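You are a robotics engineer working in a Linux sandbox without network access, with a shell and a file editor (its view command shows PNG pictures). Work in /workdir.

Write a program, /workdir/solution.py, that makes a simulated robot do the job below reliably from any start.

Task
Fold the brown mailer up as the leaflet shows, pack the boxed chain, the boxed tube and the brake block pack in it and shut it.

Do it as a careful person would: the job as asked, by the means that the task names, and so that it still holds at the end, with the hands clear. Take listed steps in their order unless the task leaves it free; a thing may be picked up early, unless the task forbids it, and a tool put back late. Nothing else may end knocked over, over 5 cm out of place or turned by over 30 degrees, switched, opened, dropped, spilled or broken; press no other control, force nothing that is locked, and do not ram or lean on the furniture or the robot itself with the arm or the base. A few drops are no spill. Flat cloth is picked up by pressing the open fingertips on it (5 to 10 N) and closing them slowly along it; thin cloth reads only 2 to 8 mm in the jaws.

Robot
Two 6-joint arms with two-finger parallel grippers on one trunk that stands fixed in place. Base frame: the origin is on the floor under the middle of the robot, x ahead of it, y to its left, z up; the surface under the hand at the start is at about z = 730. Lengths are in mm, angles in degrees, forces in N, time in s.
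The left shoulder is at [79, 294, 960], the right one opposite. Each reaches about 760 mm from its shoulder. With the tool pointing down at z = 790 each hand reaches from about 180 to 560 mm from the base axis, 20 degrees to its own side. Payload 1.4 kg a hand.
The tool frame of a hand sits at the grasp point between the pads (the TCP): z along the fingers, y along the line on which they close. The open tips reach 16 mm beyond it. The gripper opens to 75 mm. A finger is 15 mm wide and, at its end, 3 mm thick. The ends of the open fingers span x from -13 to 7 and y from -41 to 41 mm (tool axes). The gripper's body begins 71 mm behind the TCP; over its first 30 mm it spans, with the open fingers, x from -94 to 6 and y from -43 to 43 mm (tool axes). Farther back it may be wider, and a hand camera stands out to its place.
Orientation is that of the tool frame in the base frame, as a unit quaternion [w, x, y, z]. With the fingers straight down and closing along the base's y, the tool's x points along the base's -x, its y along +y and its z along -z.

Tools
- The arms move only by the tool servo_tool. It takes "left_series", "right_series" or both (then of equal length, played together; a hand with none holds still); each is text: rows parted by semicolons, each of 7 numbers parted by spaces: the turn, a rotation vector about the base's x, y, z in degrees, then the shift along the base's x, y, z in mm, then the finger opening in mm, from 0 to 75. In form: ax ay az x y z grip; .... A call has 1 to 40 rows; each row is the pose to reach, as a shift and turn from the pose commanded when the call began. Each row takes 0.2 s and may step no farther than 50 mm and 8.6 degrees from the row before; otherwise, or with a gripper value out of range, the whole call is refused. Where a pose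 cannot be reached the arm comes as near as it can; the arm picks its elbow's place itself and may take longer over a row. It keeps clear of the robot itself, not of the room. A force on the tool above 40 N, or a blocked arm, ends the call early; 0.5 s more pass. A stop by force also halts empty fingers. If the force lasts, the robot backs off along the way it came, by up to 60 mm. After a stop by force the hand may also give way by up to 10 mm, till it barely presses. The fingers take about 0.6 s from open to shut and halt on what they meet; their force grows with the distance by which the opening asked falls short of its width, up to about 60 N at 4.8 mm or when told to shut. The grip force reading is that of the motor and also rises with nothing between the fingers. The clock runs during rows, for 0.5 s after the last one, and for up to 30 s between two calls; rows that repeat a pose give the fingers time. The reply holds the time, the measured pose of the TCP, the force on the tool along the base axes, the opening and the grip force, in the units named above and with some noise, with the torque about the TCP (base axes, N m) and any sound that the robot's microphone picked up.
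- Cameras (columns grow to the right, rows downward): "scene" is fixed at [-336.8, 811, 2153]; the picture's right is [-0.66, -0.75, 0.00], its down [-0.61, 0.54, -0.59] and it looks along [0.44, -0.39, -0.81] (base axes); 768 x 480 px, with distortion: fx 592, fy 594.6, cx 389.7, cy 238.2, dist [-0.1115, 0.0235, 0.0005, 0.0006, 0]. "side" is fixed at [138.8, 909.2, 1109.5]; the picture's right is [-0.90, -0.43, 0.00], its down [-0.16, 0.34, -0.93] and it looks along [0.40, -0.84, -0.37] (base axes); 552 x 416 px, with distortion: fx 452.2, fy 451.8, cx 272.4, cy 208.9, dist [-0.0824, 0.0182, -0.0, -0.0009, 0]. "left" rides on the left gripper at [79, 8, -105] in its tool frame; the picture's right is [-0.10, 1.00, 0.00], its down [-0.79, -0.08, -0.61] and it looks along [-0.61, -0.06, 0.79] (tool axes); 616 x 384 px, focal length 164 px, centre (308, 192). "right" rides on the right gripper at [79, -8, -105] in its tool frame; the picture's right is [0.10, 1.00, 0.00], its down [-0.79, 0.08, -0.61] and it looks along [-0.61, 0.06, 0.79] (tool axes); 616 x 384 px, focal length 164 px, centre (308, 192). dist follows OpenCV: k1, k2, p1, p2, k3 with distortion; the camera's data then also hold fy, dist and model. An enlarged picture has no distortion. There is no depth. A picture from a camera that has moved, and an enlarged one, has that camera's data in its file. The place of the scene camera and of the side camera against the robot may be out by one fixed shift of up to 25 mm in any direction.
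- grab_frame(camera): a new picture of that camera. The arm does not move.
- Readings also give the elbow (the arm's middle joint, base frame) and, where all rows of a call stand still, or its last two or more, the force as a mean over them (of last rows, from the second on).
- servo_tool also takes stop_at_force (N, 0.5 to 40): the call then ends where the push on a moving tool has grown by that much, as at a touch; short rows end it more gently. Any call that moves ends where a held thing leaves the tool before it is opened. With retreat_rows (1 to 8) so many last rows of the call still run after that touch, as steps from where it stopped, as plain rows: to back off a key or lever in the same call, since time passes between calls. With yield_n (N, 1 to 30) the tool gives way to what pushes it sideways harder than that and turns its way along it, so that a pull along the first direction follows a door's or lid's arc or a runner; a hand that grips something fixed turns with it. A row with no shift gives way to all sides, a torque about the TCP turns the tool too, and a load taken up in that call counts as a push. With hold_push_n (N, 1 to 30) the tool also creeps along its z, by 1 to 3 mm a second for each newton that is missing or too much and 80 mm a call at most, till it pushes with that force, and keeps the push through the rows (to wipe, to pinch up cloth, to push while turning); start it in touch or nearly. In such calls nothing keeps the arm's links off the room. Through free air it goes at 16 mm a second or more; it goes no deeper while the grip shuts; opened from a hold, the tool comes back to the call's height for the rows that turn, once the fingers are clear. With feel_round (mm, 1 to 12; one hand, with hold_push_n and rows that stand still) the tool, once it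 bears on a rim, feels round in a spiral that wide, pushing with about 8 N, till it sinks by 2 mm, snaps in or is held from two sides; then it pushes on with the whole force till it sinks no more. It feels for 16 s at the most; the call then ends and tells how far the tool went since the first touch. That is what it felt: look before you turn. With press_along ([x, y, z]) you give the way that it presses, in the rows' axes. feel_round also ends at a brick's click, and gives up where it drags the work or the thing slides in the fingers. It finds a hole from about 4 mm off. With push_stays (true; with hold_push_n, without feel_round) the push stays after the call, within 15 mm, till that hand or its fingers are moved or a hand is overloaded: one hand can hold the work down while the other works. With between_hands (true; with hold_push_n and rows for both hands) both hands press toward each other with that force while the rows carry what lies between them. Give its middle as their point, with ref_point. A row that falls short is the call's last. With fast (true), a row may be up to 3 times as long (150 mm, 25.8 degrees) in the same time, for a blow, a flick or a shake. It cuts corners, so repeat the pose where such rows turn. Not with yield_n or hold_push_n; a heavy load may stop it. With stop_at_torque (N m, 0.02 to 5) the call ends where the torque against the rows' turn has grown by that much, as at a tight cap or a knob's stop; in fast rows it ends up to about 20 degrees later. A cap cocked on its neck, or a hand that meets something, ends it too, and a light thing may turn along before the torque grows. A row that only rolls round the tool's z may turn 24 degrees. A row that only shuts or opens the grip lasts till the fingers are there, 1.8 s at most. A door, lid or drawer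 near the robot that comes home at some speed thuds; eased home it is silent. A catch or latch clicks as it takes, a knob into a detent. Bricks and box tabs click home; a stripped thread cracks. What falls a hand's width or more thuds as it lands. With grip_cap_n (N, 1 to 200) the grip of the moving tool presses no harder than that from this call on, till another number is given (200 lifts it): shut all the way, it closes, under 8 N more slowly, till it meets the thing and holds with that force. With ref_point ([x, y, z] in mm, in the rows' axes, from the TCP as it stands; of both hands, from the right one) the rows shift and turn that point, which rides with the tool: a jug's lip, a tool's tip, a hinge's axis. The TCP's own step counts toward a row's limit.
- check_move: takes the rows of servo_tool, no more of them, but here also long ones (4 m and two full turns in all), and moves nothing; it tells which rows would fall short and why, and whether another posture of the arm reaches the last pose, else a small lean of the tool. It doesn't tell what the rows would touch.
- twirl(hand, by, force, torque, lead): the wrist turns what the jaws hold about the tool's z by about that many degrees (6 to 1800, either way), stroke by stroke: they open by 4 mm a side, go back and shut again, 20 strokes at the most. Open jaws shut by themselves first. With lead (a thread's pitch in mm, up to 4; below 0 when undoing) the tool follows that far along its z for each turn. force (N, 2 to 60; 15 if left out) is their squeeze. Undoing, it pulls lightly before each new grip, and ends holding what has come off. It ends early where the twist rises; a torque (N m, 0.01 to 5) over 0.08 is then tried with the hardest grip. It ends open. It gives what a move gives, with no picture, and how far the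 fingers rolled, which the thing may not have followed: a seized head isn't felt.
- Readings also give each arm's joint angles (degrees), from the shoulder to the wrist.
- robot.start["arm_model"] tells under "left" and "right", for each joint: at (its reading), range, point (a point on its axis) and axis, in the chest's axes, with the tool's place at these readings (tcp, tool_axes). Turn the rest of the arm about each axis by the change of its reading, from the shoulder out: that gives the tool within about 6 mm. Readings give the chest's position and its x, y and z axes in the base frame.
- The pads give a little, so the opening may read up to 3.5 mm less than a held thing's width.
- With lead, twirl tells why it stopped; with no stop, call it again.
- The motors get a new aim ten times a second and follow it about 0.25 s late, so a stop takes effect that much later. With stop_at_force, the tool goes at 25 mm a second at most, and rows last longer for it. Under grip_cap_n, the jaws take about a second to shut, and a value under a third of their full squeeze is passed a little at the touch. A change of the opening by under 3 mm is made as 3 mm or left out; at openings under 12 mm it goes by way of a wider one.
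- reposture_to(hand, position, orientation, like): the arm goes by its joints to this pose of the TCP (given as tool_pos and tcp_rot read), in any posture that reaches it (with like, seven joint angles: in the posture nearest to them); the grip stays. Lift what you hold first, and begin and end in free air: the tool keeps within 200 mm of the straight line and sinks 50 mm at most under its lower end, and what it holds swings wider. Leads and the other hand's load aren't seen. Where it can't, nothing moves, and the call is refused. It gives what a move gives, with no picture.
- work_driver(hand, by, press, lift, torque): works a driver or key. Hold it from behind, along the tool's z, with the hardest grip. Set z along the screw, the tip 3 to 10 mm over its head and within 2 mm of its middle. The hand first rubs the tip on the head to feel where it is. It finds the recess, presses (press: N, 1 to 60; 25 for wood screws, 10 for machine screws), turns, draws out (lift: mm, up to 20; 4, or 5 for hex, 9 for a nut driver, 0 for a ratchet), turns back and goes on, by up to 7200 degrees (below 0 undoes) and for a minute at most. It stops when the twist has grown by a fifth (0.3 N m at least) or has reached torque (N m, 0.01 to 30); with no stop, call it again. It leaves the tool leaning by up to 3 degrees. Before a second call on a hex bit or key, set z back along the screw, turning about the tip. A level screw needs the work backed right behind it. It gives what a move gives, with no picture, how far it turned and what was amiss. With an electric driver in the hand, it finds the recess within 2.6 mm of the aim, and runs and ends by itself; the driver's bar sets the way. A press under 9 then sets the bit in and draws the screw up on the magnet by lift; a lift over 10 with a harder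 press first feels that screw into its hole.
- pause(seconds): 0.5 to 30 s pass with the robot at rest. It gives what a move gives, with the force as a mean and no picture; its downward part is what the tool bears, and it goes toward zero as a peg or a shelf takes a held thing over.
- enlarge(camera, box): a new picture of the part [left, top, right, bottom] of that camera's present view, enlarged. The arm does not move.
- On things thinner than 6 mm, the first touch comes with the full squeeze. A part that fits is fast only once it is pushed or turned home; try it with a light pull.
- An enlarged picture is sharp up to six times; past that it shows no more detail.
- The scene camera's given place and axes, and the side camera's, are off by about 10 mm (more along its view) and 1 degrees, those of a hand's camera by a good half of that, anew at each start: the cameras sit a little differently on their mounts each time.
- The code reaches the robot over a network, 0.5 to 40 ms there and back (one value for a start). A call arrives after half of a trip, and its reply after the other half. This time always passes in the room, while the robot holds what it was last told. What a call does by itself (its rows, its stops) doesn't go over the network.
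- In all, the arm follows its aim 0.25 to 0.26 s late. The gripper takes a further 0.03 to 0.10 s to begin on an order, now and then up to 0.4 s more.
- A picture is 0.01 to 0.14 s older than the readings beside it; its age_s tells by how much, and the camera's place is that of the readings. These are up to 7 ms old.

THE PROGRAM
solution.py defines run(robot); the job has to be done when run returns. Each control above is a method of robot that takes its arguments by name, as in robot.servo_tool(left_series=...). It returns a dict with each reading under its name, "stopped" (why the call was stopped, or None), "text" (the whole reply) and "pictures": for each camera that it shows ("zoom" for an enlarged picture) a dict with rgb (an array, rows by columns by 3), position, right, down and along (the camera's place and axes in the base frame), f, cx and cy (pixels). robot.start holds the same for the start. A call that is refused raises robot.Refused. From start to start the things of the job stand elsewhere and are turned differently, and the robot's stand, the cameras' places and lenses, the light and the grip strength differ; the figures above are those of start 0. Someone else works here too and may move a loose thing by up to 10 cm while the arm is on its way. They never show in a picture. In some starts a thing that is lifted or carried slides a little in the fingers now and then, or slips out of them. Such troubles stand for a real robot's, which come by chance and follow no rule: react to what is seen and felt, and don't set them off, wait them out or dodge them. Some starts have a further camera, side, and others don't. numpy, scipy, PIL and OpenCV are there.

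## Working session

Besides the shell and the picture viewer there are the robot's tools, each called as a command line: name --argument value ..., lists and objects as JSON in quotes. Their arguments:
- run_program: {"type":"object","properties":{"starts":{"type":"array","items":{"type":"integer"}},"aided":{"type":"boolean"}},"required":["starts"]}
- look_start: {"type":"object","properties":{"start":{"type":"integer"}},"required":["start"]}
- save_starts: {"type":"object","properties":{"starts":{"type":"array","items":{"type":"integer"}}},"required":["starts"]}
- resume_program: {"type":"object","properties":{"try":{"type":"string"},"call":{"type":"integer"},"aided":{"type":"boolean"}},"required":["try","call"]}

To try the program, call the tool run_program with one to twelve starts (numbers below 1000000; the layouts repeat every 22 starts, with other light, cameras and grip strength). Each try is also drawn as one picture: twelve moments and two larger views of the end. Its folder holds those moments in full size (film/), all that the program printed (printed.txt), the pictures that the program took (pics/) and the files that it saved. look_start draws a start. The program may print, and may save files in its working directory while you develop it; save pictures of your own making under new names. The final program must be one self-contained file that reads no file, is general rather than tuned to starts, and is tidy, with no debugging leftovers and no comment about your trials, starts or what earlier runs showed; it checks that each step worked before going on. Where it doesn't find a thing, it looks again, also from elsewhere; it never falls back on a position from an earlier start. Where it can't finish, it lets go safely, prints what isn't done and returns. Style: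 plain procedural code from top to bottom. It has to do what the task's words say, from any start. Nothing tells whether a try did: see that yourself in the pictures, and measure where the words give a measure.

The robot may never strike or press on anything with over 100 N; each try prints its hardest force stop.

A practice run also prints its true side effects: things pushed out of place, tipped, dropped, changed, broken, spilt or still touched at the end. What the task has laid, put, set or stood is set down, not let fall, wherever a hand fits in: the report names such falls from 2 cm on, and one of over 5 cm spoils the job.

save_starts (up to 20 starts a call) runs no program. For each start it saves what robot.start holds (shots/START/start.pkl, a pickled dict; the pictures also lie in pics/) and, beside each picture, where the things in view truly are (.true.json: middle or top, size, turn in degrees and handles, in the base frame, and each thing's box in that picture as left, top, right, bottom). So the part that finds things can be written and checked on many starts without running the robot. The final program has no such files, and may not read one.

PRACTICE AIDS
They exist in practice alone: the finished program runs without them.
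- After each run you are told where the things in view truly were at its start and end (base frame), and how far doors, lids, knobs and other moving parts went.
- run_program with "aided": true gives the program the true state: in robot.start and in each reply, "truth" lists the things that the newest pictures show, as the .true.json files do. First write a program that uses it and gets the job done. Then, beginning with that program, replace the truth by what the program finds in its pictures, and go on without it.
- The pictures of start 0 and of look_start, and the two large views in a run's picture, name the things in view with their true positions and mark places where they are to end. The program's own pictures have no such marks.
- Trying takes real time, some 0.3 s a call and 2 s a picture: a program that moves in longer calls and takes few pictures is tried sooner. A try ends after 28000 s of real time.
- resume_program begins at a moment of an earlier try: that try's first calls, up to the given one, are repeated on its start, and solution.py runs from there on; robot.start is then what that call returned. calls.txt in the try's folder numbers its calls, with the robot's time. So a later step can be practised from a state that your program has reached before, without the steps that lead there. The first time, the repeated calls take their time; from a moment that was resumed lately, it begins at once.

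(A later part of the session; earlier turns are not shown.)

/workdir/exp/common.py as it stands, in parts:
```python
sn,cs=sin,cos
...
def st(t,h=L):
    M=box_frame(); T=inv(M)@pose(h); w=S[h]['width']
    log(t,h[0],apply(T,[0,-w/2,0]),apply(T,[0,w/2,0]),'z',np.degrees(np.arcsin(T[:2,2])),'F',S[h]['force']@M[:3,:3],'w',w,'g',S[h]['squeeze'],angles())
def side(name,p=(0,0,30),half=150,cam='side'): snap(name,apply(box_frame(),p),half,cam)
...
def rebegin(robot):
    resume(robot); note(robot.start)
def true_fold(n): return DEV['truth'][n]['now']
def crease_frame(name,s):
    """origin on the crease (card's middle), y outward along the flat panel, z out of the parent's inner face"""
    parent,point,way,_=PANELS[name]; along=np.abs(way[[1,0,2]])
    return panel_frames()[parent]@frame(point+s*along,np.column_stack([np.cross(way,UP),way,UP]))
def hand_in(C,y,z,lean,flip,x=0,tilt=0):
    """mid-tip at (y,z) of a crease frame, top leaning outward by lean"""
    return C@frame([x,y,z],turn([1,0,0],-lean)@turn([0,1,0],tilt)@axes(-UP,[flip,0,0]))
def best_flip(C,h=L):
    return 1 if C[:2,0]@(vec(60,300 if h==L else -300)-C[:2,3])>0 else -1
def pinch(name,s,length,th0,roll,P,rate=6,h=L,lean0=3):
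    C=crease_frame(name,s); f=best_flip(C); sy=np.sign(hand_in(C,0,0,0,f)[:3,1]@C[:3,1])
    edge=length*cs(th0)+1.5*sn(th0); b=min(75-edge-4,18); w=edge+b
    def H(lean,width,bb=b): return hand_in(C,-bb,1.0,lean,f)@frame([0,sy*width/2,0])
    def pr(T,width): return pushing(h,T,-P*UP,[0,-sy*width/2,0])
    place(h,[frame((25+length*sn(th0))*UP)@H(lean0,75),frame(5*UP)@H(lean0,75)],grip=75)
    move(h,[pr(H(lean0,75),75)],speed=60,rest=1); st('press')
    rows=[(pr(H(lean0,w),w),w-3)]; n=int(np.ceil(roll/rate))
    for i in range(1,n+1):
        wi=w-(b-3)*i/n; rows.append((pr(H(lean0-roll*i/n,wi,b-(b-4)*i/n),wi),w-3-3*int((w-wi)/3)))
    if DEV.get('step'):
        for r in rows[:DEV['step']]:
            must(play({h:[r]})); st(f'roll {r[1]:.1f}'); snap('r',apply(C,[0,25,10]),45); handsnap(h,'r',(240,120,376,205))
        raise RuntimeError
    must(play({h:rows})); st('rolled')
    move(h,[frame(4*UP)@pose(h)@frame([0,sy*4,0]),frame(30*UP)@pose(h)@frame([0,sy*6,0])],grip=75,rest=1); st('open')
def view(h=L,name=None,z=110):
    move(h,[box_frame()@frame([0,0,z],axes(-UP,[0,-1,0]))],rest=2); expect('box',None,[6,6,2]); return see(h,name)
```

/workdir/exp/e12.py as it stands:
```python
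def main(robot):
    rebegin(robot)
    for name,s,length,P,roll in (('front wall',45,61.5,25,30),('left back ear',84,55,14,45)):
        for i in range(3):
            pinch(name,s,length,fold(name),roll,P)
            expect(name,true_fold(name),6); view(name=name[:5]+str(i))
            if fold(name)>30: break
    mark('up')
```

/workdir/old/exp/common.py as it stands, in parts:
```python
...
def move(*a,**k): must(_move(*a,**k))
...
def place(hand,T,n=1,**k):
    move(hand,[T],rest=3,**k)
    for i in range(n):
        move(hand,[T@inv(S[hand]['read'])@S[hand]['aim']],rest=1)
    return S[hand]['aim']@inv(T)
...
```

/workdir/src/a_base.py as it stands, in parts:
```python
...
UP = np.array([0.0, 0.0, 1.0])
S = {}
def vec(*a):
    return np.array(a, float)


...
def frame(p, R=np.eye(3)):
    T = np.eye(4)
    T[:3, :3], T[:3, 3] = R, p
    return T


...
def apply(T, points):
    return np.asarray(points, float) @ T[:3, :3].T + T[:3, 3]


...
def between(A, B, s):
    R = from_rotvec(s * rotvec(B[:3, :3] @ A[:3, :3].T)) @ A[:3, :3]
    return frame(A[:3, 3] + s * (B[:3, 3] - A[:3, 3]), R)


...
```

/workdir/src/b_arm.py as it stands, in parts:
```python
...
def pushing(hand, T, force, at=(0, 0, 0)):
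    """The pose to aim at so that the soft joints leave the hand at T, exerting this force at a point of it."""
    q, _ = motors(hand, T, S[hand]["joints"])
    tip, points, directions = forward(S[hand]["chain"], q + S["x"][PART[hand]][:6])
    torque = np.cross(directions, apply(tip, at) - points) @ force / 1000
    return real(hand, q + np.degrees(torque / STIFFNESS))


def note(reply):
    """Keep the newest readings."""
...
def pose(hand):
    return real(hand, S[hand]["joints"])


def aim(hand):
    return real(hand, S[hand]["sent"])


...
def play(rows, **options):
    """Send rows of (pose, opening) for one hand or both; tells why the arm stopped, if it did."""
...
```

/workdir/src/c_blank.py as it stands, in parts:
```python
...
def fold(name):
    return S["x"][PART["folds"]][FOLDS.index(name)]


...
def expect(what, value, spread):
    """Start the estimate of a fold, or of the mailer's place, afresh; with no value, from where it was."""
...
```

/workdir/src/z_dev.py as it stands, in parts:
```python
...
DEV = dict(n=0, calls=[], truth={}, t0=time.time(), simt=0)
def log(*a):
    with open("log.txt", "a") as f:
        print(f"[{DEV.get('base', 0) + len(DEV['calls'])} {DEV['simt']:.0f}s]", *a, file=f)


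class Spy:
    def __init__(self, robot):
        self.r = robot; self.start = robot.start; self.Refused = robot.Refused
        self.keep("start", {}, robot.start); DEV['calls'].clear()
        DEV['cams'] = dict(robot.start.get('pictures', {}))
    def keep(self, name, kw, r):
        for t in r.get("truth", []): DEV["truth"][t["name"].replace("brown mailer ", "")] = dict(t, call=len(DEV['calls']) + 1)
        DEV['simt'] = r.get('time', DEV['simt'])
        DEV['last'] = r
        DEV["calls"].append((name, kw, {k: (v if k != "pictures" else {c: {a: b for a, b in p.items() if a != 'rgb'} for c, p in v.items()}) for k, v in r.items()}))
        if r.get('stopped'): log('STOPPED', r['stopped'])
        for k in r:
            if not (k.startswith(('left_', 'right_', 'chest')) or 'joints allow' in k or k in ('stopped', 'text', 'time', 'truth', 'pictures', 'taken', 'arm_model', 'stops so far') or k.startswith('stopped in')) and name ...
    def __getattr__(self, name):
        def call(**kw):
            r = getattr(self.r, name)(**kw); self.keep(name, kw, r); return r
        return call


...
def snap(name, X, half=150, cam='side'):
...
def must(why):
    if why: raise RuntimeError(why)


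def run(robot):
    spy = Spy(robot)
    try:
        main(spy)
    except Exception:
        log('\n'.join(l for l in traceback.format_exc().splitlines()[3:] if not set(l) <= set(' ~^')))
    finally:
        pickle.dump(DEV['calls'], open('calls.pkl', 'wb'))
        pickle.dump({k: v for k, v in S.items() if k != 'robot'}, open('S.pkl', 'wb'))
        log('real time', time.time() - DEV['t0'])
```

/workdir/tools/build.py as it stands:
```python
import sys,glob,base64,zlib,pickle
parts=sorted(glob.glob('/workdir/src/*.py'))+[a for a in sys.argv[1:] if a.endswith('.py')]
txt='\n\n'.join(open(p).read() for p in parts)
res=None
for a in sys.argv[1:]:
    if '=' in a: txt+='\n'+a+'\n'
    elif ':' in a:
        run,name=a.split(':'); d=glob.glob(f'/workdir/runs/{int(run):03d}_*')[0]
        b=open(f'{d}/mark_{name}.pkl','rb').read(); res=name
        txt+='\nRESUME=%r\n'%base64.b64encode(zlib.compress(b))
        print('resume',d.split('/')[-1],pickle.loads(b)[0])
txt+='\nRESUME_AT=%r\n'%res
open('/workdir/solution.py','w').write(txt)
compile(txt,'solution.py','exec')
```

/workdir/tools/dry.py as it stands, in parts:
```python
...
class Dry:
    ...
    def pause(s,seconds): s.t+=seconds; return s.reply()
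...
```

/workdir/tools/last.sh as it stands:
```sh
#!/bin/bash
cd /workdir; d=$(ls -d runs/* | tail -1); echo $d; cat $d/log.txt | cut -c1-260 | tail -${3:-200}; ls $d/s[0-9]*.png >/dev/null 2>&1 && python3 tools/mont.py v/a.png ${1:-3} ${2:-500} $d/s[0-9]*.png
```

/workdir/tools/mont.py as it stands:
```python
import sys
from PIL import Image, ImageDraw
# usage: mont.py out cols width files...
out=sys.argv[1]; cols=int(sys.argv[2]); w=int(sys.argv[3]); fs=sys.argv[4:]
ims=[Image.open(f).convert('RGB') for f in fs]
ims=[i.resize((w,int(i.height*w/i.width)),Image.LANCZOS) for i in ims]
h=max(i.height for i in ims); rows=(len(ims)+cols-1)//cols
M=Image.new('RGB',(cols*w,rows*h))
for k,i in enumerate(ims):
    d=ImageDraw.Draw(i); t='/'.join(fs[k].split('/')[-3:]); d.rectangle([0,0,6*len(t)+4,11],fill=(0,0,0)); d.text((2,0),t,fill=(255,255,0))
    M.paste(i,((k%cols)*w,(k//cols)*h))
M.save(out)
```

resume_program --try "036_start0" --call 15 --aided true

```text
start 0: the program ran to its end; ended at 32 s after 13 calls; force stops 0; side effects: spares mailer is still touched; picture: runs/038_start0/film.png
truly, at the start (base frame, mm): brown mailer middle [407.0, 270.0, 731.0], turned -61.0 degrees; boxed chain middle [454.0, -181.0, 749.0], turned -156.0 degrees; brown mailer inside top [410.0, 272.0, 733.0], turned -61.0 degrees; boxed tube middle [486.0, -257.0, 755.0], turned -159.0 degrees; brake block pack middle [424.0, -111.0, 748.0], turned -157.0 degrees; brown mailer front wall middle [329.0, 226.0, 731.0], turned to 0.0 degrees (shut 90.0, open 0.0); brown mailer right front ear middle [389.0, 121.0, 731.0], turned to -0.0 degrees (shut 90.0, open 0.0); bicycle spares board middle [455.0, -183.0, 734.0], turned -157.0 degrees; brown mailer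 right outer wall middle [470.0, 157.0, 731.0], turned to -0.0 degrees (shut 90.0, open 0.0); brown mailer left front ear middle [271.0, 333.0, 731.0], turned to -0.0 degrees (shut 90.0, open 0.0); brown mailer right wall top middle [486.0, 127.0, 731.0], turned to 0.0 degrees (shut 90.0, open 0.0); brown mailer back wall middle [485.0, 313.0, 731.0], turned to -0.0 degrees (shut 90.0, open 0.0); brown mailer right inner wall middle [502.0, 98.0, 731.0], turned to 0.0 degrees (shut 90.0, open 0.0); brown mailer left outer wall middle [344.0, 382.0, 731.0], turned to -0.0 degrees (shut 90.0, open 0.0); brown mailer right back ear middle [543.0, 207.0, 731.0], turned to 0.0 degrees (shut 90.0, open 0.0); brown mailer left wall top middle [328.0, 412.0, 731.0], turned to 0.0 degrees (shut 90.0, open 0.0)
truly, at the end (base frame, mm): brown mailer middle [406.0, 269.0, 732.0], turned -61.0 degrees; boxed chain middle [454.0, -181.0, 749.0], turned -156.0 degrees; brown mailer inside top [410.0, 271.0, 733.0], turned -61.0 degrees; boxed tube middle [486.0, -257.0, 755.0], turned -159.0 degrees; brake block pack middle [424.0, -111.0, 748.0], turned -157.0 degrees; brown mailer front wall middle [328.0, 226.0, 732.0], turned to 0.1 degrees (shut 90.0, open 0.0); brown mailer right front ear middle [388.0, 120.0, 732.0], turned to 0.0 degrees (shut 90.0, open 0.0); brown mailer right outer wall middle [469.0, 156.0, 732.0], turned to 0.0 degrees (shut 90.0, open 0.0); brown mailer right wall top middle [485.0, 127.0, 732.0], turned to -0.0 degrees (shut 90.0, open 0.0); brown mailer left front ear middle [270.0, 332.0, 732.0], turned to 0.0 degrees (shut 90.0, open 0.0); brown mailer right inner wall middle [501.0, 98.0, 732.0], turned to -0.0 degrees (shut 90.0, open 0.0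); brown mailer back wall middle [485.0, 313.0, 732.0], turned to -0.0 degrees (shut 90.0, open 0.0); brown mailer right back ear middle [542.0, 206.0, 732.0], turned to 0.0 degrees (shut 90.0, open 0.0); brown mailer left outer wall middle [344.0, 382.0, 732.0], turned to 0.1 degrees (shut 90.0, open 0.0); brown mailer left wall top middle [327.0, 412.0, 732.0], turned to 0.0 degrees (shut 90.0, open 0.0); bicycle spares board middle [455.0, -183.0, 734.0], turned -157.0 degrees
truly, parts that move: brown mailer front wall turns from 90 (shut) to 0 (open) degrees: 0 at the start, 0 to 0.1 on the way, 0.1 at the end; brown mailer right front ear turns from 90 (shut) to 0 (open) degrees: -0 at the start, -0 to -0 on the way, 0 at the end; brown mailer right outer wall turns from 90 (shut) to 0 (open) degrees: -0 at the start, -0 to -0 on the way, 0 at the end; brown mailer left front ear turns from 90 (shut) to 0 (open) degrees: -0 at the start, -0 to -0 on the way, 0 at the end; brown mailer right wall top turns from 90 (shut) to 0 (open) degrees: 0 at the start, 0 to 0 on the way, -0 at the end; brown mailer back wall turns from 90 (shut) to 0 (open) degrees: -0 at the start, -0 to -0 on the way, -0 at the end; brown mailer right inner wall turns from 90 (shut) to 0 (open) degrees: 0 at the start, 0 to 0 on the way, -0 at the end; brown mailer left outer wall turns from 90 (shut) to 0 (open) degrees: -0 at the start, -0 to 0.1 on the way, 0.1 at the end
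```

```bash
cd /workdir && tools/last.sh 2 500 | head -6
```

```text
runs/038_start0
[18 28s] press l [  44.3 -132.5   -1.2] [ 44.2 -57.5  -0.2] z [0.4 0.7] F [ 0.6 -1.2 28.4] w 75.0 g 0.1 M407,270,731,-61,t0 
[19 29s] roll 68.0 l [  45.3 -125.7   -1.2] [ 45.1 -57.6   0.3] z [0.3 1.3] F [-0.8 -1.4 27.4] w 68.1 g 0.2 M406,269,732,-61,t0 
[23 30s] roll 68.0 l [  46.4 -123.3    5.3] [ 45.6 -55.7   0.9] z [ 0.6 -3.8] F [ 0.  -3.  27.6] w 67.7 g 0.1 M406,269,732,-61,t0 
[26 32s] roll 68.0 l [  47.  -121.7   12.4] [ 46.2 -55.1   1.5] z [ 0.5 -9.3] F [ 1.2 -2.7 27.2] w 67.5 g 0.0 M406,269,732,-61,t0 
[28 32s]   File "solution.py", line 690, in main
```

View /workdir/v/a.png

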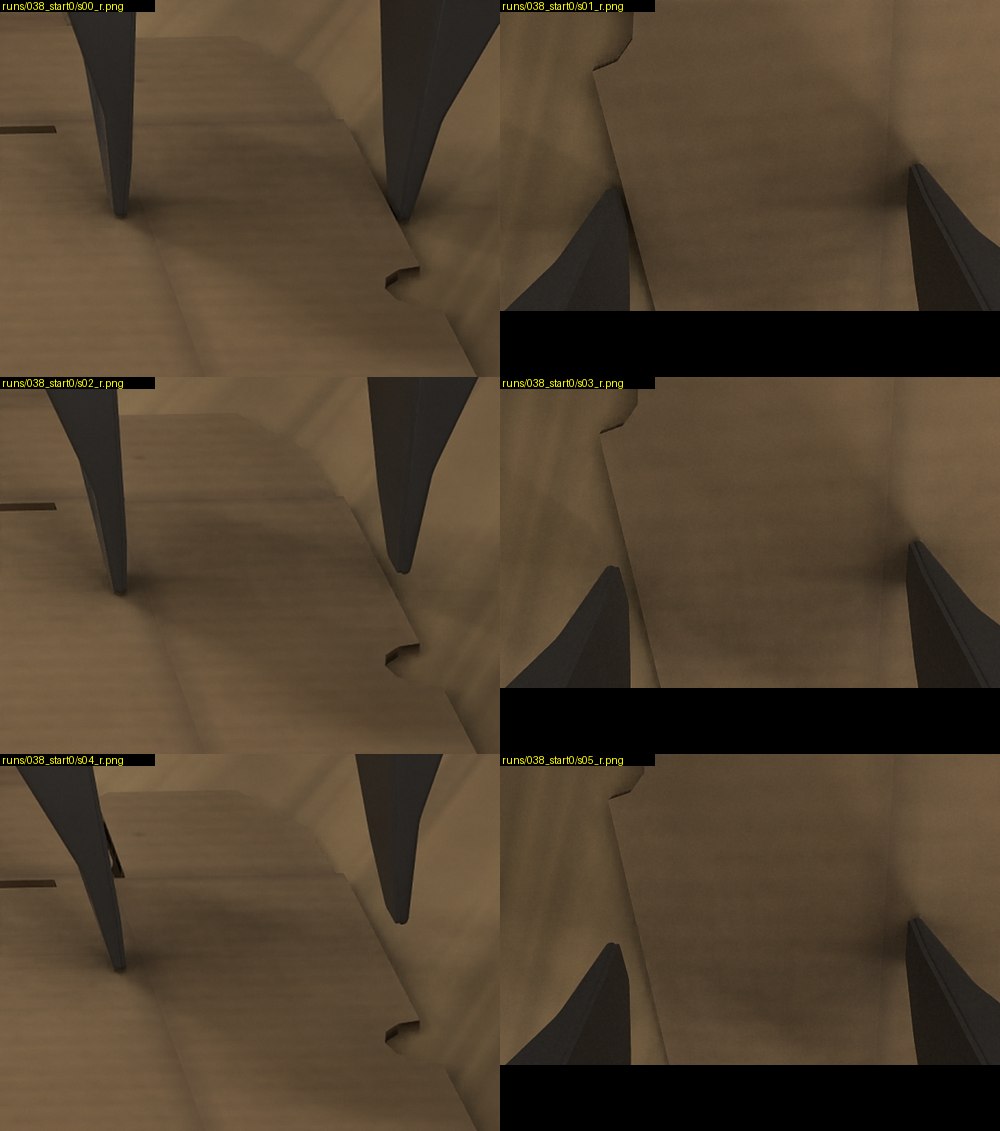

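```bash
cd /workdir && python3 - <<'E'
s=open('exp/common.py').read()
a=s.index('def pinch('); b=s.index('def view(')
s=s[:a]+'''def pinch(name,s,length,th0,roll,P,rate=6,h=L,lean0=3.5):
    C=crease_frame(name,s); f=best_flip(C); sy=np.sign(hand_in(C,0,0,0,f)[:3,1]@C[:3,1])
    edge=length*cs(th0)+1.5*sn(th0); b=min(75-edge-3.5,18)
    def H(lean,width,bb=b): return hand_in(C,-bb,1.0,lean,f)@frame([0,sy*width/2,0])
    def pr(T,width,k=1): return pushing(h,T,-P*k*UP,[0,-sy*width/2,0])
    place(h,[frame((25+length*sn(th0))*UP)@H(lean0,75),frame(4*UP)@H(lean0,75)],grip=75,grip_cap_n=200)
    move(h,[H(lean0,75),frame(-1.5*UP)@H(lean0,75),pr(H(lean0,75),75,.4),pr(H(lean0,75),75)],speed=90,rest=1); st('press')
    move(h,[],rest=1,grip=0,grip_cap_n=10); st('shut'); w=S[h]['width']; b=w-edge
    if b>2:
        rows=[]; n=int(np.ceil(roll/rate))
        for i in range(1,n+1):
            wi=w-max(b-3,0)*i/n; rows.append((pr(H(lean0-roll*i/n,wi,b-(b-4)*i/n),wi),w-3.2-3.1*int((w-wi)/3.1+.3)))
        if DEV.get('step'):
            for r in rows[:DEV['step']]:
                must(play({h:[r]},grip_cap_n=200)); st(f'roll {r[1]:.1f}'); snap('r',apply(C,[0,25,10]),45)
            raise RuntimeError
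        must(play({h:rows},grip_cap_n=200)); st(f'rolled {[round(r[1]) for r in rows]}')
    move(h,[frame(4*UP)@pose(h)@frame([0,sy*4,0]),frame(30*UP)@pose(h)@frame([0,sy*6,0])],grip=75,rest=1,grip_cap_n=200); st('open')
'''+s[b:]
open('exp/common.py','w').write(s)
E
python3 tools/build.py exp/common.py exp/e12.py 36:cal
```

```text
resume 036_start0 15
```

resume_program --try "036_start0" --call 15 --aided true

```text
start 0: the program ran to its end; ended at 133 s after 48 calls; force stops 0; side effects: none; picture: runs/039_start0/film.png
truly, at the start (base frame, mm): brown mailer middle [407.0, 270.0, 731.0], turned -61.0 degrees; boxed chain middle [454.0, -181.0, 749.0], turned -156.0 degrees; brown mailer inside top [410.0, 272.0, 733.0], turned -61.0 degrees; boxed tube middle [486.0, -257.0, 755.0], turned -159.0 degrees; brake block pack middle [424.0, -111.0, 748.0], turned -157.0 degrees; brown mailer front wall middle [329.0, 226.0, 731.0], turned to 0.0 degrees (shut 90.0, open 0.0); brown mailer right front ear middle [389.0, 121.0, 731.0], turned to -0.0 degrees (shut 90.0, open 0.0); bicycle spares board middle [455.0, -183.0, 734.0], turned -157.0 degrees; brown mailer right outer wall middle [470.0, 157.0, 731.0], turned to -0.0 degrees (shut 90.0, open 0.0); brown mailer left front ear middle [271.0, 333.0, 731.0], turned to -0.0 degrees (shut 90.0, open 0.0); brown mailer right wall top middle [486.0, 127.0, 731.0], turned to 0.0 degrees (shut 90.0, open 0.0); brown mailer back wall middle [485.0, 313.0, 731.0], turned to -0.0 degrees (shut 90.0, open 0.0); brown mailer right inner wall middle [502.0, 98.0, 731.0], turned to 0.0 degrees (shut 90.0, open 0.0); brown mailer left outer wall middle [344.0, 382.0, 731.0], turned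 to -0.0 degrees (shut 90.0, open 0.0); brown mailer right back ear middle [543.0, 207.0, 731.0], turned to 0.0 degrees (shut 90.0, open 0.0); brown mailer left wall top middle [328.0, 412.0, 731.0], turned to 0.0 degrees (shut 90.0, open 0.0)
truly, at the end (base frame, mm): brown mailer middle [402.0, 266.0, 732.0], turned -62.0 degrees; boxed chain middle [454.0, -181.0, 749.0], turned -156.0 degrees; brown mailer inside top [406.0, 268.0, 733.0], turned -62.0 degrees; boxed tube middle [486.0, -257.0, 755.0], turned -159.0 degrees; brake block pack middle [424.0, -111.0, 748.0], turned -157.0 degrees; brown mailer front wall middle [325.0, 224.0, 740.0], turned to 17.0 degrees (shut 90.0, open 0.0); brown mailer back wall middle [481.0, 309.0, 732.0], turned to -0.0 degrees (shut 90.0, open 0.0); brown mailer left outer wall middle [341.0, 380.0, 732.0], turned to 0.1 degrees (shut 90.0, open 0.0); brown mailer right outer wall middle [464.0, 153.0, 732.0], turned to 0.0 degrees (shut 90.0, open 0.0); brown mailer left back ear middle [424.0, 411.0, 745.0], turned to 30.6 degrees (shut 90.0, open 0.0); brown mailer left front ear middle [268.0, 332.0, 740.0], turned to -0.0 degrees (shut 90.0, open 0.0); brown mailer right front ear middle [383.0, 118.0, 740.0], turned to -0.0 degrees (shut 90.0, open 0.0); brown mailer right back ear middle [538.0, 202.0, 732.0], turned to 0.1 degrees (shut 90.0, open 0.0); brown mailer left wall top middle [325.0, 410.0, 732.0], turned to -0.0 degrees (shut 90.0, open 0.0); brown mailer right wall top middle [480.0, 123.0, 732.0], turned to -0.0 degrees (shut 90.0, open 0.0); brown mailer lid middle [559.0, 351.0, 732.0], turned to 0.0 degrees (shut 90.0, open 0.0)
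truly, parts that move: brown mailer front wall turns from 90 (shut) to 0 (open) degrees: 0 at the start, 0 to 45.1 on the way, 17 at the end; brown mailer right front ear turns from 90 (shut) to 0 (open) degrees: -0 at the start, -0 to -0 on the way, -0 at the end; brown mailer right outer wall turns from 90 (shut) to 0 (open) degrees: -0 at the start, -0 to 0.4 on the way, 0 at the end; brown mailer left front ear turns from 90 (shut) to 0 (open) degrees: -0 at the start, -0 to -0 on the way, -0 at the end; brown mailer right wall top turns from 90 (shut) to 0 (open) degrees: 0 at the start, 0 to 0 on the way, -0 at the end; brown mailer back wall turns from 90 (shut) to 0 (open) degrees: -0 at the start, -0 to -0 on the way, -0 at the end; brown mailer right inner wall turns from 90 (shut) to 0 (open) degrees: 0 at the start, 0 to 0 on the way, -0 at the end; brown mailer left outer wall turns from 90 (shut) to 0 (open) degrees: -0 at the start, -0 to 0.1 on the way, 0.1 at the end
```

```bash
cd /workdir && tools/last.sh 3 500
```

```text
runs/039_start0
[18 28s] press l [  42.8 -129.4   -1.8] [ 43.6 -55.   -0.2] z [0.4 1.2] F [ 1.3  6.  28.8] w 74.4 g 0.1 M407,270,731,-61,t0 
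[19 34s] shut l [  43.1 -127.4   -2. ] [ 44.  -58.8  -0.6] z [0.2 1.2] F [-1.6 -0.  28.4] w 68.6 g 13.2 M405,268,731,-61,t0 
[20 36s] rolled [65, 65, 62, 62, 62] l [  44.3 -111.5   30.2] [ 44.9 -54.1   1.9] z [ -0.1 -26.3] F [-1.3 -3.3 28.2] w 64.0 g 8.6 M405,268,731,-61,t0 FW=31
[21 37s] open l [  44.3 -121.6   63.9] [ 45.3 -54.6  30.3] z [  0.3 -26.7] F [ 1.4  1.5 -2. ] w 75.0 g 0.0 M405,268,732,-61,t0 FW=9
[23 41s] see front0 True 83/104 [399.7 266.4 -60.8] play [-0. -0.  0.] {'front wall': 10} | M405,268,732,-61,t0 FW=9
[26 49s] press l [  44.2 -128.2   -1.7] [ 45.2 -54.   -0.3] z [0.8 1. ] F [ 2.1  8.8 28.5] w 74.2 g 0.1 M405,268,732,-61,t0 FW=9
[27 54s] shut l [  44.  -127.4   -2.3] [ 44.9 -57.5  -1. ] z [0.7 1.1] F [ 0.2  2.  29.2] w 69.9 g 6.3 M403,267,731,-61,t0 FW=9
[28 56s] rolled [67, 64, 64, 64, 60] l [  46.1 -110.3   28.2] [ 46.7 -54.8   1.6] z [  0.1 -25.6] F [ 0.6 -2.2 30.1] w 61.6 g 5.1 M405,268,731,-61,t0 FW=39
[29 57s] open l [  46.2 -123.7   62.5] [ 47.3 -56.7  29.6] z [  0.3 -26.1] F [-0.7 -0.8 -3. ] w 74.6 g 0.1 M404,268,732,-61,t0 FW=14
[31 61s] see front1 True 87/108 [399.4 266.4 -60.8] play [-0.  -0.   0.2] {'front wall': 14} | M404,268,732,-61,t0 FW=14
[34 69s] press l [  43.3 -128.3   -2.7] [ 43.9 -54.5  -1.3] z [-0.   1.1] F [-1.7  7.2 29. ] w 73.8 g 0.0 M404,268,731,-61,t0 FW=14
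[35 75s] shut l [  43.  -126.2   -2.5] [ 43.8 -59.   -1.2] z [0.2 1.1] F [-1.6  0.2 28.8] w 67.2 g 7.6 M402,267,731,-61,t0 FW=14
[36 76s] rolled [64, 64, 61, 61, 61] l [  45.1 -110.3   28.4] [ 45.9 -54.8   1.7] z [ -0.4 -25.7] F [ 1.1 -2.2 31.1] w 61.6 g 2.7 M403,267,731,-61,t0 FW=45
[37 78s] open l [  46.2 -122.1   63. ] [ 47.4 -55.2  30.1] z [  0.1 -26.2] F [-3.3 -2.4 -1.6] w 74.6 g 0.1 M403,267,732,-61,t0 FW=17
[39 82s] see front2 True 89/108 [398.3 266.  -60.9] play [-0.  -0.   0.3] {'front wall': 17} | M403,267,732,-61,t0 FW=17
[42 88s] press l [-82.9  84.3   1.1] [-157.    84.2   -1.2] z [1.8 0.2] F [ 5.2  3.5 19.7] w 74.1 g 0.0 M403,267,732,-61,t0 FW=17
[43 93s] shut l [-87.6  84.1   0.8] [-153.7   84.1   -1.2] z [1.7 0.4] F [ 0.3  0.8 19.1] w 66.2 g 12.0 M401,270,732,-61,t0 FW=17
[44 95s] rolled [63, 63, 60, 60, 60, 57, 57, 57] l [-88.5  85.1   2.3] [-131.3   85.4   38.1] z [-39.9   0.4] F [-0.9 -2.1 19.3] w 55.8 g 0.0 M402,268,732,-62,t0 FW=17 LBE=6
[45 97s] open l [-87.2  85.4  28.1] [-144.2   85.7   76.5] z [-40.3   0.5] F [ 2.9  3.1 -3.3] w 74.8 g 0.1 M402,267,732,-61,t0 FW=17 LBE=6
[47 99s] see left 0 True 89/112 [397.8 264.4 -61.1] play [-0.   0.  -0.2] {'front wall': 17, 'left back ear': 6} | M402,267,732,-61,t0 FW=17 LBE=6
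[50 105s] press l [-82.4  82.9   1.3] [-156.8   82.7   -1.3] z [ 2.  -0.2] F [ 3.8 -3.7 18.8] w 74.4 g 0.1 M402,267,732,-61,t0 FW=17 LBE=6
[51 110s] shut l [-88.9  82.9   1. ] [-154.2   82.7   -1.1] z [ 1.8 -0.3] F [ 0.5 -3.4 17.9] w 65.4 g 6.3 M401,269,732,-61,t0 FW=17 LBE=6
[52 112s] rolled [62, 62, 59, 59, 59, 56, 56, 56] l [-89.2  84.3   2.1] [-131.2   84.7   37.7] z [-40.2  -0.1] F [-1.1 -2.9 18.9] w 55.0 g 0.1 M403,266,732,-62,t0 FW=17 LBE=47
[53 114s] open l [-87.4  85.4  28.3] [-144.2   85.7   77.3] z [-40.7   0.2] F [ 2.3  2.1 -1.3] w 75.0 g 0.0 M403,266,732,-62,t0 FW=17 LBE=18
[55 116s] see left 1 True 86/111 [398.5 262.9 -61.3] play [ 0.   0.  -0.2] {'front wall': 17, 'left back ear': 18} | M403,266,732,-62,t0 FW=17 LBE=18
[58 122s] press l [-82.2  83.5   0.8] [-156.7   83.2   -1.3] z [1.7 0.1] F [ 1.9 -3.1 18.2] w 74.5 g 0.0 M403,266,732,-62,t0 FW=17 LBE=18
[59 127s] shut l [-85.6  83.6   0.8] [-153.5   83.3   -1.3] z [1.8 0.1] F [ 4.1  3.1 18.6] w 67.9 g 6.4 M402,269,732,-61,t0 FW=17 LBE=18
[60 129s] rolled [65, 62, 62, 58, 58, 55, 55, 52] l [-89.1  84.8   2.2] [-129.    84.7   35.5] z [-39.9   0.1] F [-0.7 -1.9 19.7] w 52.0 g 0.0 M403,267,732,-62,t0 FW=17 LBE=68
[61 131s] open l [-86.4  85.8  27.6] [-143.5   85.7   76.1] z [-40.4   0.5] F [ 3.4  5.2 -1.7] w 74.9 g 0.1 M402,266,732,-62,t0 FW=17 LBE=31
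[63 133s] see left 2 True 87/111 [398.1 263.3 -61.4] play [-0.  -0.  -0.2] {'front wall': 17, 'left back ear': 31} | M402,266,732,-62,t0 FW=17 LBE=31
[63 133s] MARK up call 63 real 125 M402,266,732,-62,t0 FW=17 LBE=31
[63 133s] real time 124.671226978302
```

```bash
cd /workdir && cat >> exp/common.py <<'E'
def on_flap(C,f,th,r,lean,w,off=1.5):
    """outer finger's tip on the flap's outer face, r from the crease"""
    sy=np.sign(hand_in(C,0,0,0,f)[:3,1]@C[:3,1])
    return hand_in(C,r*cs(th)+off*sn(th),r*sn(th)-off*cs(th),lean,f)@frame([0,-sy*w/2,0])
E
cat > exp/e13.py <<'E'
def main(robot):
    rebegin(robot)
    name='front wall'
    for top,wait in ((90,0),(90,20),(122,0),(150,0),(178,0)):
        C=crease_frame(name,45); f=best_flip(C); th=fold(name); lean=min(38,90-th)
        E=61.5*vec(cs(th),sn(th))+2.5*vec(sn(th),-cs(th)); d=min(22,(E[1]+1.5-3)/cs(lean)); A=E-d*vec(sn(lean),cs(lean))
        sy=np.sign(hand_in(C,0,0,0,f)[:3,1]@C[:3,1]); H=lambda p,w:hand_in(C,*p,lean,f)@frame([0,-sy*w/2,0])
        r=61.5-d; G=lambda t,w=3:on_flap(C,f,t,r,90-t,w)
        place(L,[H(A+[8,0]+45*vec(sn(lean),cs(lean)),36),H(A+[8,0],36),H(A,36)],grip=36,speed=100); st('under')
        must(play({L:[(between(H(A,w),G(90-lean,w),k),w) for w,k in ((28,0),(20,0),(14,.2),(8,.6),(3,1))]+[(G(90-lean),0)]*2})); st('grab'); snap('grab',apply(C,[0,0,25]),70)
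        move(L,[G(t) for t in np.linspace(90-lean,min(top,122),12)],speed=100,rest=1); st('folded')
        if wait: note(robot.pause(seconds=wait)); st('waited')
        if top>122:
            must(play({L:[(on_flap(C,f,t,r,l,w),w) for t,l,w in ((124,-32,8),(128,-32,14),(132,-30,20),(136,-26,28),(140,-20,36),(145,-14,44),(150,-8,50))]})); st('over'); snap('over',apply(C,[0,0,25]),70)
            for t in range(160,top+3,10): move(L,[on_flap(C,f,t,r,0,50,3)],speed=50); st(t)
            snap('flat',apply(C,[0,0,25]),70)
            move(L,[on_flap(C,f,t,r,0,50) for t in range(top,50,-12)],speed=80)
        else:
            move(L,[G(t) for t in np.linspace(top,55,12)],speed=100,rest=1); st('back'); move(L,[],grip=30,rest=1)
        move(L,[aim(L)@frame([0,0,-50])]); st('free')
        expect(name,true_fold(name),6); view(name=f'v{top}')
E
python3 tools/build.py exp/common.py exp/e13.py 39:up
```

```text
resume 039_start0 63
```

resume_program --try "039_start0" --call 63 --aided true

```text
start 0: the program ran to its end; ended at 273 s after 59 calls; force stops 0; side effects: none; picture: runs/040_start0/film.png
truly, at the start (base frame, mm): brown mailer middle [407.0, 270.0, 731.0], turned -61.0 degrees; boxed chain middle [454.0, -181.0, 749.0], turned -156.0 degrees; brown mailer inside top [410.0, 272.0, 733.0], turned -61.0 degrees; boxed tube middle [486.0, -257.0, 755.0], turned -159.0 degrees; brake block pack middle [424.0, -111.0, 748.0], turned -157.0 degrees; brown mailer front wall middle [329.0, 226.0, 731.0], turned to 0.0 degrees (shut 90.0, open 0.0); brown mailer right front ear middle [389.0, 121.0, 731.0], turned to -0.0 degrees (shut 90.0, open 0.0); bicycle spares board middle [455.0, -183.0, 734.0], turned -157.0 degrees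; brown mailer right outer wall middle [470.0, 157.0, 731.0], turned to -0.0 degrees (shut 90.0, open 0.0); brown mailer left front ear middle [271.0, 333.0, 731.0], turned to -0.0 degrees (shut 90.0, open 0.0); brown mailer right wall top middle [486.0, 127.0, 731.0], turned to 0.0 degrees (shut 90.0, open 0.0); brown mailer back wall middle [485.0, 313.0, 731.0], turned to -0.0 degrees (shut 90.0, open 0.0); brown mailer right inner wall middle [502.0, 98.0, 731.0], turned to 0.0 degrees (shut 90.0, open 0.0); brown mailer left outer wall middle [344.0, 382.0, 731.0], turned to -0.0 degrees (shut 90.0, open 0.0); brown mailer right back ear middle [543.0, 207.0, 731.0], turned to 0.0 degrees (shut 90.0, open 0.0); brown mailer left wall top middle [328.0, 412.0, 731.0], turned to 0.0 degrees (shut 90.0, open 0.0)
truly, at the end (base frame, mm): brown mailer middle [515.0, 362.0, 732.0], turned -43.0 degrees; boxed chain middle [454.0, -181.0, 749.0], turned -156.0 degrees; brown mailer inside top [518.0, 365.0, 733.0], turned -43.0 degrees; boxed tube middle [486.0, -257.0, 755.0], turned -159.0 degrees; brake block pack middle [424.0, -111.0, 748.0], turned -157.0 degrees; brown mailer front wall middle [462.0, 304.0, 754.0], turned to 48.6 degrees (shut 90.0, open 0.0); brown mailer left front ear middle [373.0, 387.0, 753.0], turned to -0.0 degrees (shut 90.0, open 0.0); brown mailer right front ear middle [551.0, 223.0, 753.0], turned to -0.0 degrees (shut 90.0, open 0.0); brown mailer left outer wall middle [421.0, 450.0, 732.0], turned to 0.0 degrees (shut 90.0, open 0.0); brown mailer right outer wall middle [610.0, 275.0, 732.0], turned to 0.0 degrees (shut 90.0, open 0.0); bicycle spares board middle [455.0, -183.0, 734.0], turned -157.0 degrees; brown mailer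 left wall top middle [396.0, 473.0, 732.0], turned to -0.0 degrees (shut 90.0, open 0.0); brown mailer right wall top middle [635.0, 252.0, 732.0], turned to -0.0 degrees (shut 90.0, open 0.0); brown mailer back wall middle [576.0, 428.0, 732.0], turned to -0.6 degrees (shut 90.0, open 0.0); brown mailer left inner wall middle [372.0, 496.0, 732.0], turned to 0.0 degrees (shut 90.0, open 0.0); brown mailer left back ear middle [489.0, 507.0, 745.0], turned to 30.2 degrees (shut 90.0, open 0.0)
truly, parts that move: brown mailer front wall turns from 90 (shut) to 0 (open) degrees: 0 at the start, 0 to 120.6 on the way, 48.6 at the end; brown mailer right front ear turns from 90 (shut) to 0 (open) degrees: -0 at the start, -0 to -0 on the way, -0 at the end; brown mailer right outer wall turns from 90 (shut) to 0 (open) degrees: -0 at the start, -0 to 0.4 on the way, 0 at the end; brown mailer left front ear turns from 90 (shut) to 0 (open) degrees: -0 at the start, -0 to -0 on the way, -0 at the end; brown mailer right wall top turns from 90 (shut) to 0 (open) degrees: 0 at the start, 0 to 0 on the way, -0 at the end; brown mailer back wall turns from 90 (shut) to 0 (open) degrees: -0 at the start, -0.6 to 2.8 on the way, -0.6 at the end; brown mailer right inner wall turns from 90 (shut) to 0 (open) degrees: 0 at the start, 0 to 0 on the way, 0 at the end; brown mailer left outer wall turns from 90 (shut) to 0 (open) degrees: -0 at the start, -0 to 0.1 on the way, 0 at the end
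```

```bash
cd /workdir && tools/last.sh 4 400
```

```text
runs/040_start0
[65 140s] under l [  44.  -108.4    3. ] [ 44.2 -79.8  24.9] z [-0.3 37.4] F [-3.6 -8.5 10.4] w 36.0 g 0.5 M402,266,732,-62,t0 FW=17
[66 141s] grab l [ 44.4 -86.7  34.1] [ 44.3 -81.3  38.5] z [-0.4 39. ] F [-0.7 -0.2 -2.1] w 7.0 g 6.5 M412,272,737,-61,t4 BW=3 FW=31
[69 145s] folded l [ 44.9 -60.3  45.9] [ 44.9 -52.2  46. ] z [0.  0.9] F [-2.5 -3.7  2.1] w 8.1 g 12.1 M421,276,733,-61,t2 BW=2 FW=67
[70 148s] back l [ 45.1 -82.3  38.5] [ 45.1 -80.1  40. ] z [ 0.  35.6] F [-4.3  0.1  3.1] w 2.6 g 53.3 M407,267,732,-62,t1 BW=1 FW=53
[72 150s] free l [  46.7 -122.9   68. ] [ 46.8 -98.6  84.8] z [ 0.8 34.8] F [-0.4  0.3 -3.2] w 29.6 g 0.1 M413,271,732,-62,t0 FW=32
[74 154s] see v90 True 97/117 [406.8 268.2 -61.3] play [ 0.2 -0.  -0.7] {'front wall': 32, 'left back ear': 30} | M413,271,732,-62,t0 FW=32 LBE=30
[76 161s] under l [ 45.  -98.3  15. ] [ 45.1 -70.4  37.1] z [-0.1 38.4] F [-4.6 -0.3  2.4] w 35.6 g 0.1 M413,271,732,-62,t0 FW=32
[77 163s] grab l [ 44.4 -80.7  34. ] [ 44.4 -78.5  35.9] z [-0.5 39.4] F [-1.1  0.7 -2.9] w 2.9 g 27.3 M420,273,732,-62,t1 FW=48
[79 166s] folded l [ 42.7 -57.2  43.5] [ 42.7 -54.3  43.6] z [-0.5  1.1] F [-0.4 -3.2  4.6] w 2.9 g 27.7 M418,273,731,-62,t0 FW=87 LBE=30
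[80 187s] waited l [ 42.9 -57.   43.5] [ 42.9 -54.1  43.6] z [-0.4  1.2] F [-1.7 -3.1  5.2] w 2.9 g 27.9 M418,273,731,-62,t0 FW=87 LBE=30
[81 190s] back l [ 43.8 -81.   35.1] [ 43.8 -78.6  36.8] z [-0.1 35.4] F [1.3 0.8 3.9] w 2.9 g 27.7 M418,272,732,-62,t0 FW=54
[83 192s] free l [  48.6 -122.1   63. ] [ 48.8 -97.5  79.8] z [ 0.9 34.4] F [-0.   1.2 -3.7] w 29.8 g 0.1 M418,272,732,-62,t0 FW=50
[85 196s] see v90 True 98/123 [411.3 268.9 -61.7] play [ 0.1  0.  -0.3] {'front wall': 50, 'left back ear': 30} | M418,272,732,-62,t0 FW=50 LBE=30
[87 203s] under l [ 44.4 -86.6  30.3] [ 44.5 -58.5  52.5] z [-0.1 38.2] F [-0.1 -0.2  2.3] w 35.8 g 0.0 M418,272,732,-62,t0 FW=50
[88 205s] grab l [ 45.  -81.   33.9] [ 45.  -79.1  35.5] z [-0.1 38.6] F [-2.2  1.3  4.8] w 2.5 g 59.1 M425,274,732,-62,t0 FW=50
[90 211s] folded l [ 43.3 -38.1  40.6] [ 43.3 -36.   39.2] z [ -0.3 -31.6] F [-4.1 -2.3  8.8] w 2.5 g 60.0 M419,274,731,-62,t0 FW=120 LBE=30
[91 216s] back l [ 41.4 -80.4  35.9] [ 41.5 -78.4  37.4] z [-0.5 35.4] F [-0.1 -0.8  8. ] w 2.5 g 60.2 M423,274,732,-64,t0 FW=54
[93 218s] free l [  49.8 -122.4   63.3] [ 50.  -98.2  80.1] z [ 0.8 34.6] F [ 0.4  0.3 -3. ] w 29.5 g 0.1 M423,274,732,-64,t0 FW=54
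[95 222s] see v122 True 100/125 [416.1 270.9 -63.2] play [ 0.1  0.  -0.4] {'front wall': 54, 'left back ear': 30} | M423,274,732,-64,t0 FW=54 LBE=30
[97 229s] under l [ 44.2 -83.6  32.5] [ 44.3 -54.9  53.3] z [-0.2 35.9] F [-2.3 -2.1  2.7] w 35.5 g 0.0 M423,274,732,-64,t0 FW=54
[98 231s] grab l [ 45.  -80.5  35.4] [ 45.  -78.5  36.9] z [-0.2 36.1] F [0.4 0.  4.9] w 2.5 g 59.8 M429,276,732,-63,t0 FW=53
[100 237s] folded l [ 43.4 -38.3  41.2] [ 43.4 -36.2  39.9] z [ -0.6 -31.8] F [-0.4  3.   7.4] w 2.5 g 59.9 M424,276,732,-63,t0 FW=121 LBE=30
[101 239s] over l [ 42.1 -31.7  21.4] [42.4 17.9 12.8] z [-0.2 -9.8] F [ 4.7  6.4 -2.7] w 50.4 g 0.0 M468,301,732,-59,t0 FW=69 LBE=30
[105 242s] free l [ 46.  -80.5  78.5] [ 46.5 -30.2  78.8] z [0.4 0.3] F [ 3.4  3.  -3. ] w 50.3 g 0.0 M465,299,732,-60,t0 FW=50
[107 246s] see v150 False 36/113 [428.1 278.9 -62.2] play [ 0.3 -0.   0.6] {'front wall': 48, 'left back ear': 31} | M465,299,732,-60,t0 FW=50 LBE=30
[109 253s] under l [ 45.7 -86.6  29.4] [ 45.7 -57.9  51.7] z [ 0. 38.] F [-2.8 -1.5  1.7] w 36.3 g 0.0 M465,299,732,-60,t0 FW=50
[110 255s] grab l [ 44.9 -84.1  32.1] [ 44.9 -84.1  32.1] z [ 0.2 37.4] F [-3.7 -1.1  2.1] w 0.0 g 45.8 M465,299,732,-60,t0 FW=50
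[112 261s] folded l [ 41.8 -46.   42.4] [ 41.8 -46.   42.4] z [ -0.5 -34. ] F [-2.1 -5.   3.8] w 0.0 g 46.2 M473,305,732,-60,t0 FW=48
[113 263s] over l [ 42.5 -29.9  21.3] [42.9 19.5 12.9] z [-0.2 -9.7] F [ 4.3  5.6 -3.2] w 50.1 g 0.2 M515,362,732,-43,t0 BW=-1 FW=49
[115 264s] 160 l [ 43.8 -25.7  16.1] [44.2 24.4 15. ] z [-0.2 -1.2] F [ 4.4  5.2 -3.4] w 50.1 g 0.0 M515,362,732,-43,t0 BW=-1 FW=49
[116 265s] 170 l [ 44.3 -22.8  13. ] [44.5 27.3 12.4] z [ 0.1 -0.7] F [-4.4 -5.4  2.6] w 50.1 g 0.1 M515,362,732,-43,t0 BW=-1 FW=49
[117 266s] 180 l [ 44.4 -21.8   6. ] [44.5 28.3  5.4] z [ 0.1 -0.7] F [-4.  -2.9  2.6] w 50.1 g 0.2 M515,362,732,-43,t0 BW=-1 FW=49
[120 269s] free l [ 48.7 -80.3  79.3] [ 49.3 -30.2  79.3] z [ 0.7 -0. ] F [ 0.1  0.7 -3.4] w 50.1 g 0.1 M515,362,732,-43,t0 BW=-1 FW=49
[122 273s] see v178 False 18/110 [421.6 276.3 -65.2] play [ 0.1 -0.  -0.3] {'front wall': 51, 'left back ear': 30} | M515,362,732,-43,t0 BW=-1 FW=49 LBE=30
[122 273s] real time 330.1905119419098
```

```bash
cd /workdir && python3 - <<'E'
s=open('src/z_dev.py').read()
s=s.replace("""        def call(**kw):
""","""        def call(**kw):
            remember()
""").replace("class Spy:","""def remember():
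    n = DEV.get('base', 0) + len(DEV['calls'])
    DEV.setdefault('states', {})[n] = pickle.dumps((n, {k: v for k, v in S.items() if k != 'robot'}))


class Spy:""").replace("""pickle.dump({k: v for k, v in S.items() if k != 'robot'}, open('S.pkl', 'wb'))""","""remember(); pickle.dump(DEV['states'], open('states.pkl', 'wb'))""")
open('src/z_dev.py','w').write(s)
s=open('tools/build.py').read()
s=s.replace("b=open(f'{d}/mark_{name}.pkl','rb').read()","b=pickle.load(open(f'{d}/states.pkl','rb'))[int(name)] if name.isdigit() else open(f'{d}/mark_{name}.pkl','rb').read()").replace("run,name=a.split(':'); d=glob.glob(f'/workdir/runs/{int(run):03d}_*')[0]","run,name=a.split(':'); run,_,st=run.partition('_'); d=glob.glob(f'/workdir/runs/{int(run):03d}_start{st or \"*\"}')[0]")
open('tools/build.py','w').write(s)
E
cat > exp/e14.py <<'E'
def main(robot):
    rebegin(robot); S[L]['sent']=S[L]['joints']; S[L]['grip']=30; DEV['base']=85
    name='front wall'; expect('box',[411.3,268.9,-61.7],1); expect(name,50,1)
    for top,wait,reps in ((130,60,0),(130,0,5)):
        C=crease_frame(name,45); f=best_flip(C); r=38
        G=lambda t:hand_in(C,r*cs(t),r*sn(t),90-t,f); th=fold(name)
        place(L,[G(th+3)@frame([0,0,-50]),G(th+3)],grip=36,speed=100); move(L,[],grip=0,rest=1); st('grab')
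        move(L,[G(t) for t in np.linspace(th,top,12)],speed=100,rest=1); st('folded'); log(DEV['last']['left_torque']@C[:3,:3]*1000)
        for i in range(wait//30): note(robot.pause(seconds=30)); st('waited'); log(DEV['last']['left_torque']@C[:3,:3]*1000)
        for i in range(reps): move(L,[G(t) for t in (120,110,100,90,80,90,100,110,120,130)],speed=150)
        for t in (110,90): move(L,[G(t+10),G(t)],rest=1); st('back'); log(DEV['last']['left_torque']@C[:3,:3]*1000)
        if reps:
            move(L,[frame(60*UP)@G(90)],rest=3); st('lifted'); side('lifted',(0,80,40),170); log({k:t['now'] for k,t in DEV['truth'].items() if 'now' in t}); move(L,[G(90)],rest=1)
        move(L,[],grip=75,rest=1); move(L,[aim(L)@frame([0,0,-40])],speed=30); st('free')
        note(robot.pause(seconds=10)); st('later')
        expect(name,true_fold(name),6); view(name=f'v{top}')
E
python3 tools/build.py exp/common.py exp/e14.py 39:up
```

```text
resume 039_start0 63
```

resume_program --try "040_start0" --call 85 --aided true

```text
start 0: the program ran to its end; ended at 203 s after 3 calls; force stops 0; side effects: spares mailer front is still touched; picture: runs/041_start0/film.png
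truly, at the start (base frame, mm): brown mailer middle [407.0, 270.0, 731.0], turned -61.0 degrees; boxed chain middle [454.0, -181.0, 749.0], turned -156.0 degrees; brown mailer inside top [410.0, 272.0, 733.0], turned -61.0 degrees; boxed tube middle [486.0, -257.0, 755.0], turned -159.0 degrees; brake block pack middle [424.0, -111.0, 748.0], turned -157.0 degrees; brown mailer front wall middle [329.0, 226.0, 731.0], turned to 0.0 degrees (shut 90.0, open 0.0); brown mailer right front ear middle [389.0, 121.0, 731.0], turned to -0.0 degrees (shut 90.0, open 0.0); bicycle spares board middle [455.0, -183.0, 734.0], turned -157.0 degrees; brown mailer right outer wall middle [470.0, 157.0, 731.0], turned to -0.0 degrees (shut 90.0, open 0.0); brown mailer left front ear middle [271.0, 333.0, 731.0], turned to -0.0 degrees (shut 90.0, open 0.0); brown mailer right wall top middle [486.0, 127.0, 731.0], turned to 0.0 degrees (shut 90.0, open 0.0); brown mailer back wall middle [485.0, 313.0, 731.0], turned to -0.0 degrees (shut 90.0, open 0.0); brown mailer right inner wall middle [502.0, 98.0, 731.0], turned to 0.0 degrees (shut 90.0, open 0.0); brown mailer left outer wall middle [344.0, 382.0, 731.0], turned to -0.0 degrees (shut 90.0, open 0.0); brown mailer right back ear middle [543.0, 207.0, 731.0], turned to 0.0 degrees (shut 90.0, open 0.0); brown mailer left wall top middle [328.0, 412.0, 731.0], turned to 0.0 degrees (shut 90.0, open 0.0)
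truly, at the end (base frame, mm): brown mailer middle [419.0, 272.0, 732.0], turned -62.0 degrees; boxed chain middle [454.0, -181.0, 749.0], turned -156.0 degrees; brown mailer inside top [422.0, 274.0, 733.0], turned -62.0 degrees; boxed tube middle [486.0, -257.0, 755.0], turned -159.0 degrees; brake block pack middle [424.0, -111.0, 748.0], turned -157.0 degrees; brown mailer front wall middle [349.0, 236.0, 755.0], turned to 50.9 degrees (shut 90.0, open 0.0); brown mailer right front ear middle [406.0, 128.0, 754.0], turned to -0.0 degrees (shut 90.0, open 0.0); brown mailer right outer wall middle [478.0, 157.0, 732.0], turned to 0.2 degrees (shut 90.0, open 0.0); brown mailer right wall top middle [494.0, 127.0, 732.0], turned to 0.0 degrees (shut 90.0, open 0.0); brown mailer left front ear middle [294.0, 343.0, 755.0], turned to -0.0 degrees (shut 90.0, open 0.0); brown mailer right inner wall middle [509.0, 98.0, 732.0], turned to 0.0 degrees (shut 90.0, open 0.0); brown mailer back wall middle [498.0, 313.0, 732.0], turned to -0.0 degrees (shut 90.0, open 0.0); brown mailer left outer wall middle [359.0, 386.0, 732.0], turned to 0.0 degrees (shut 90.0, open 0.0); brown mailer right back ear middle [553.0, 205.0, 732.0], turned to 0.1 degrees (shut 90.0, open 0.0); brown mailer left wall top middle [343.0, 416.0, 732.0], turned to -0.0 degrees (shut 90.0, open 0.0); bicycle spares board middle [455.0, -183.0, 734.0], turned -157.0 degrees
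truly, parts that move: brown mailer front wall turns from 90 (shut) to 0 (open) degrees: 0 at the start, 0 to 87.2 on the way, 50.9 at the end; brown mailer right front ear turns from 90 (shut) to 0 (open) degrees: -0 at the start, -0 to -0 on the way, -0 at the end; brown mailer right outer wall turns from 90 (shut) to 0 (open) degrees: -0 at the start, -0 to 0.2 on the way, 0.2 at the end; brown mailer left front ear turns from 90 (shut) to 0 (open) degrees: -0 at the start, -0 to -0 on the way, -0 at the end; brown mailer right wall top turns from 90 (shut) to 0 (open) degrees: 0 at the start, 0 to 0 on the way, 0 at the end; brown mailer back wall turns from 90 (shut) to 0 (open) degrees: -0 at the start, -0 to 2.8 on the way, -0 at the end; brown mailer right inner wall turns from 90 (shut) to 0 (open) degrees: 0 at the start, 0 to 0 on the way, 0 at the end; brown mailer left outer wall turns from 90 (shut) to 0 (open) degrees: -0 at the start, -0 to 0.1 on the way, 0 at the end
```

```bash
cd /workdir && tools/last.sh 3 560
```

```text
runs/041_start0
[88 203s] grab l [ 44.2 -82.   31.1] [ 44.2 -80.1  32.6] z [-0.3 37.7] F [-0.8  0.1  1.4] w 2.5 g 60.5 M419,272,732,-62,t0 FW=51
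[88 203s]   File "solution.py", line 705, in main
    move(L,[G(t) for t in np.linspace(th,top,12)],speed=100,rest=1); st('folded'); log(DEV['last']['left_torque']@C[:3,:3]*1000)
  File "solution.py", line 216, in move
    raise RuntimeError(why)
RuntimeError: the left hand does not reach [402. 213. 761.] [ 10.  73.  49.  91.  70. -60.]
[88 203s] real time 107.94501614570618
```

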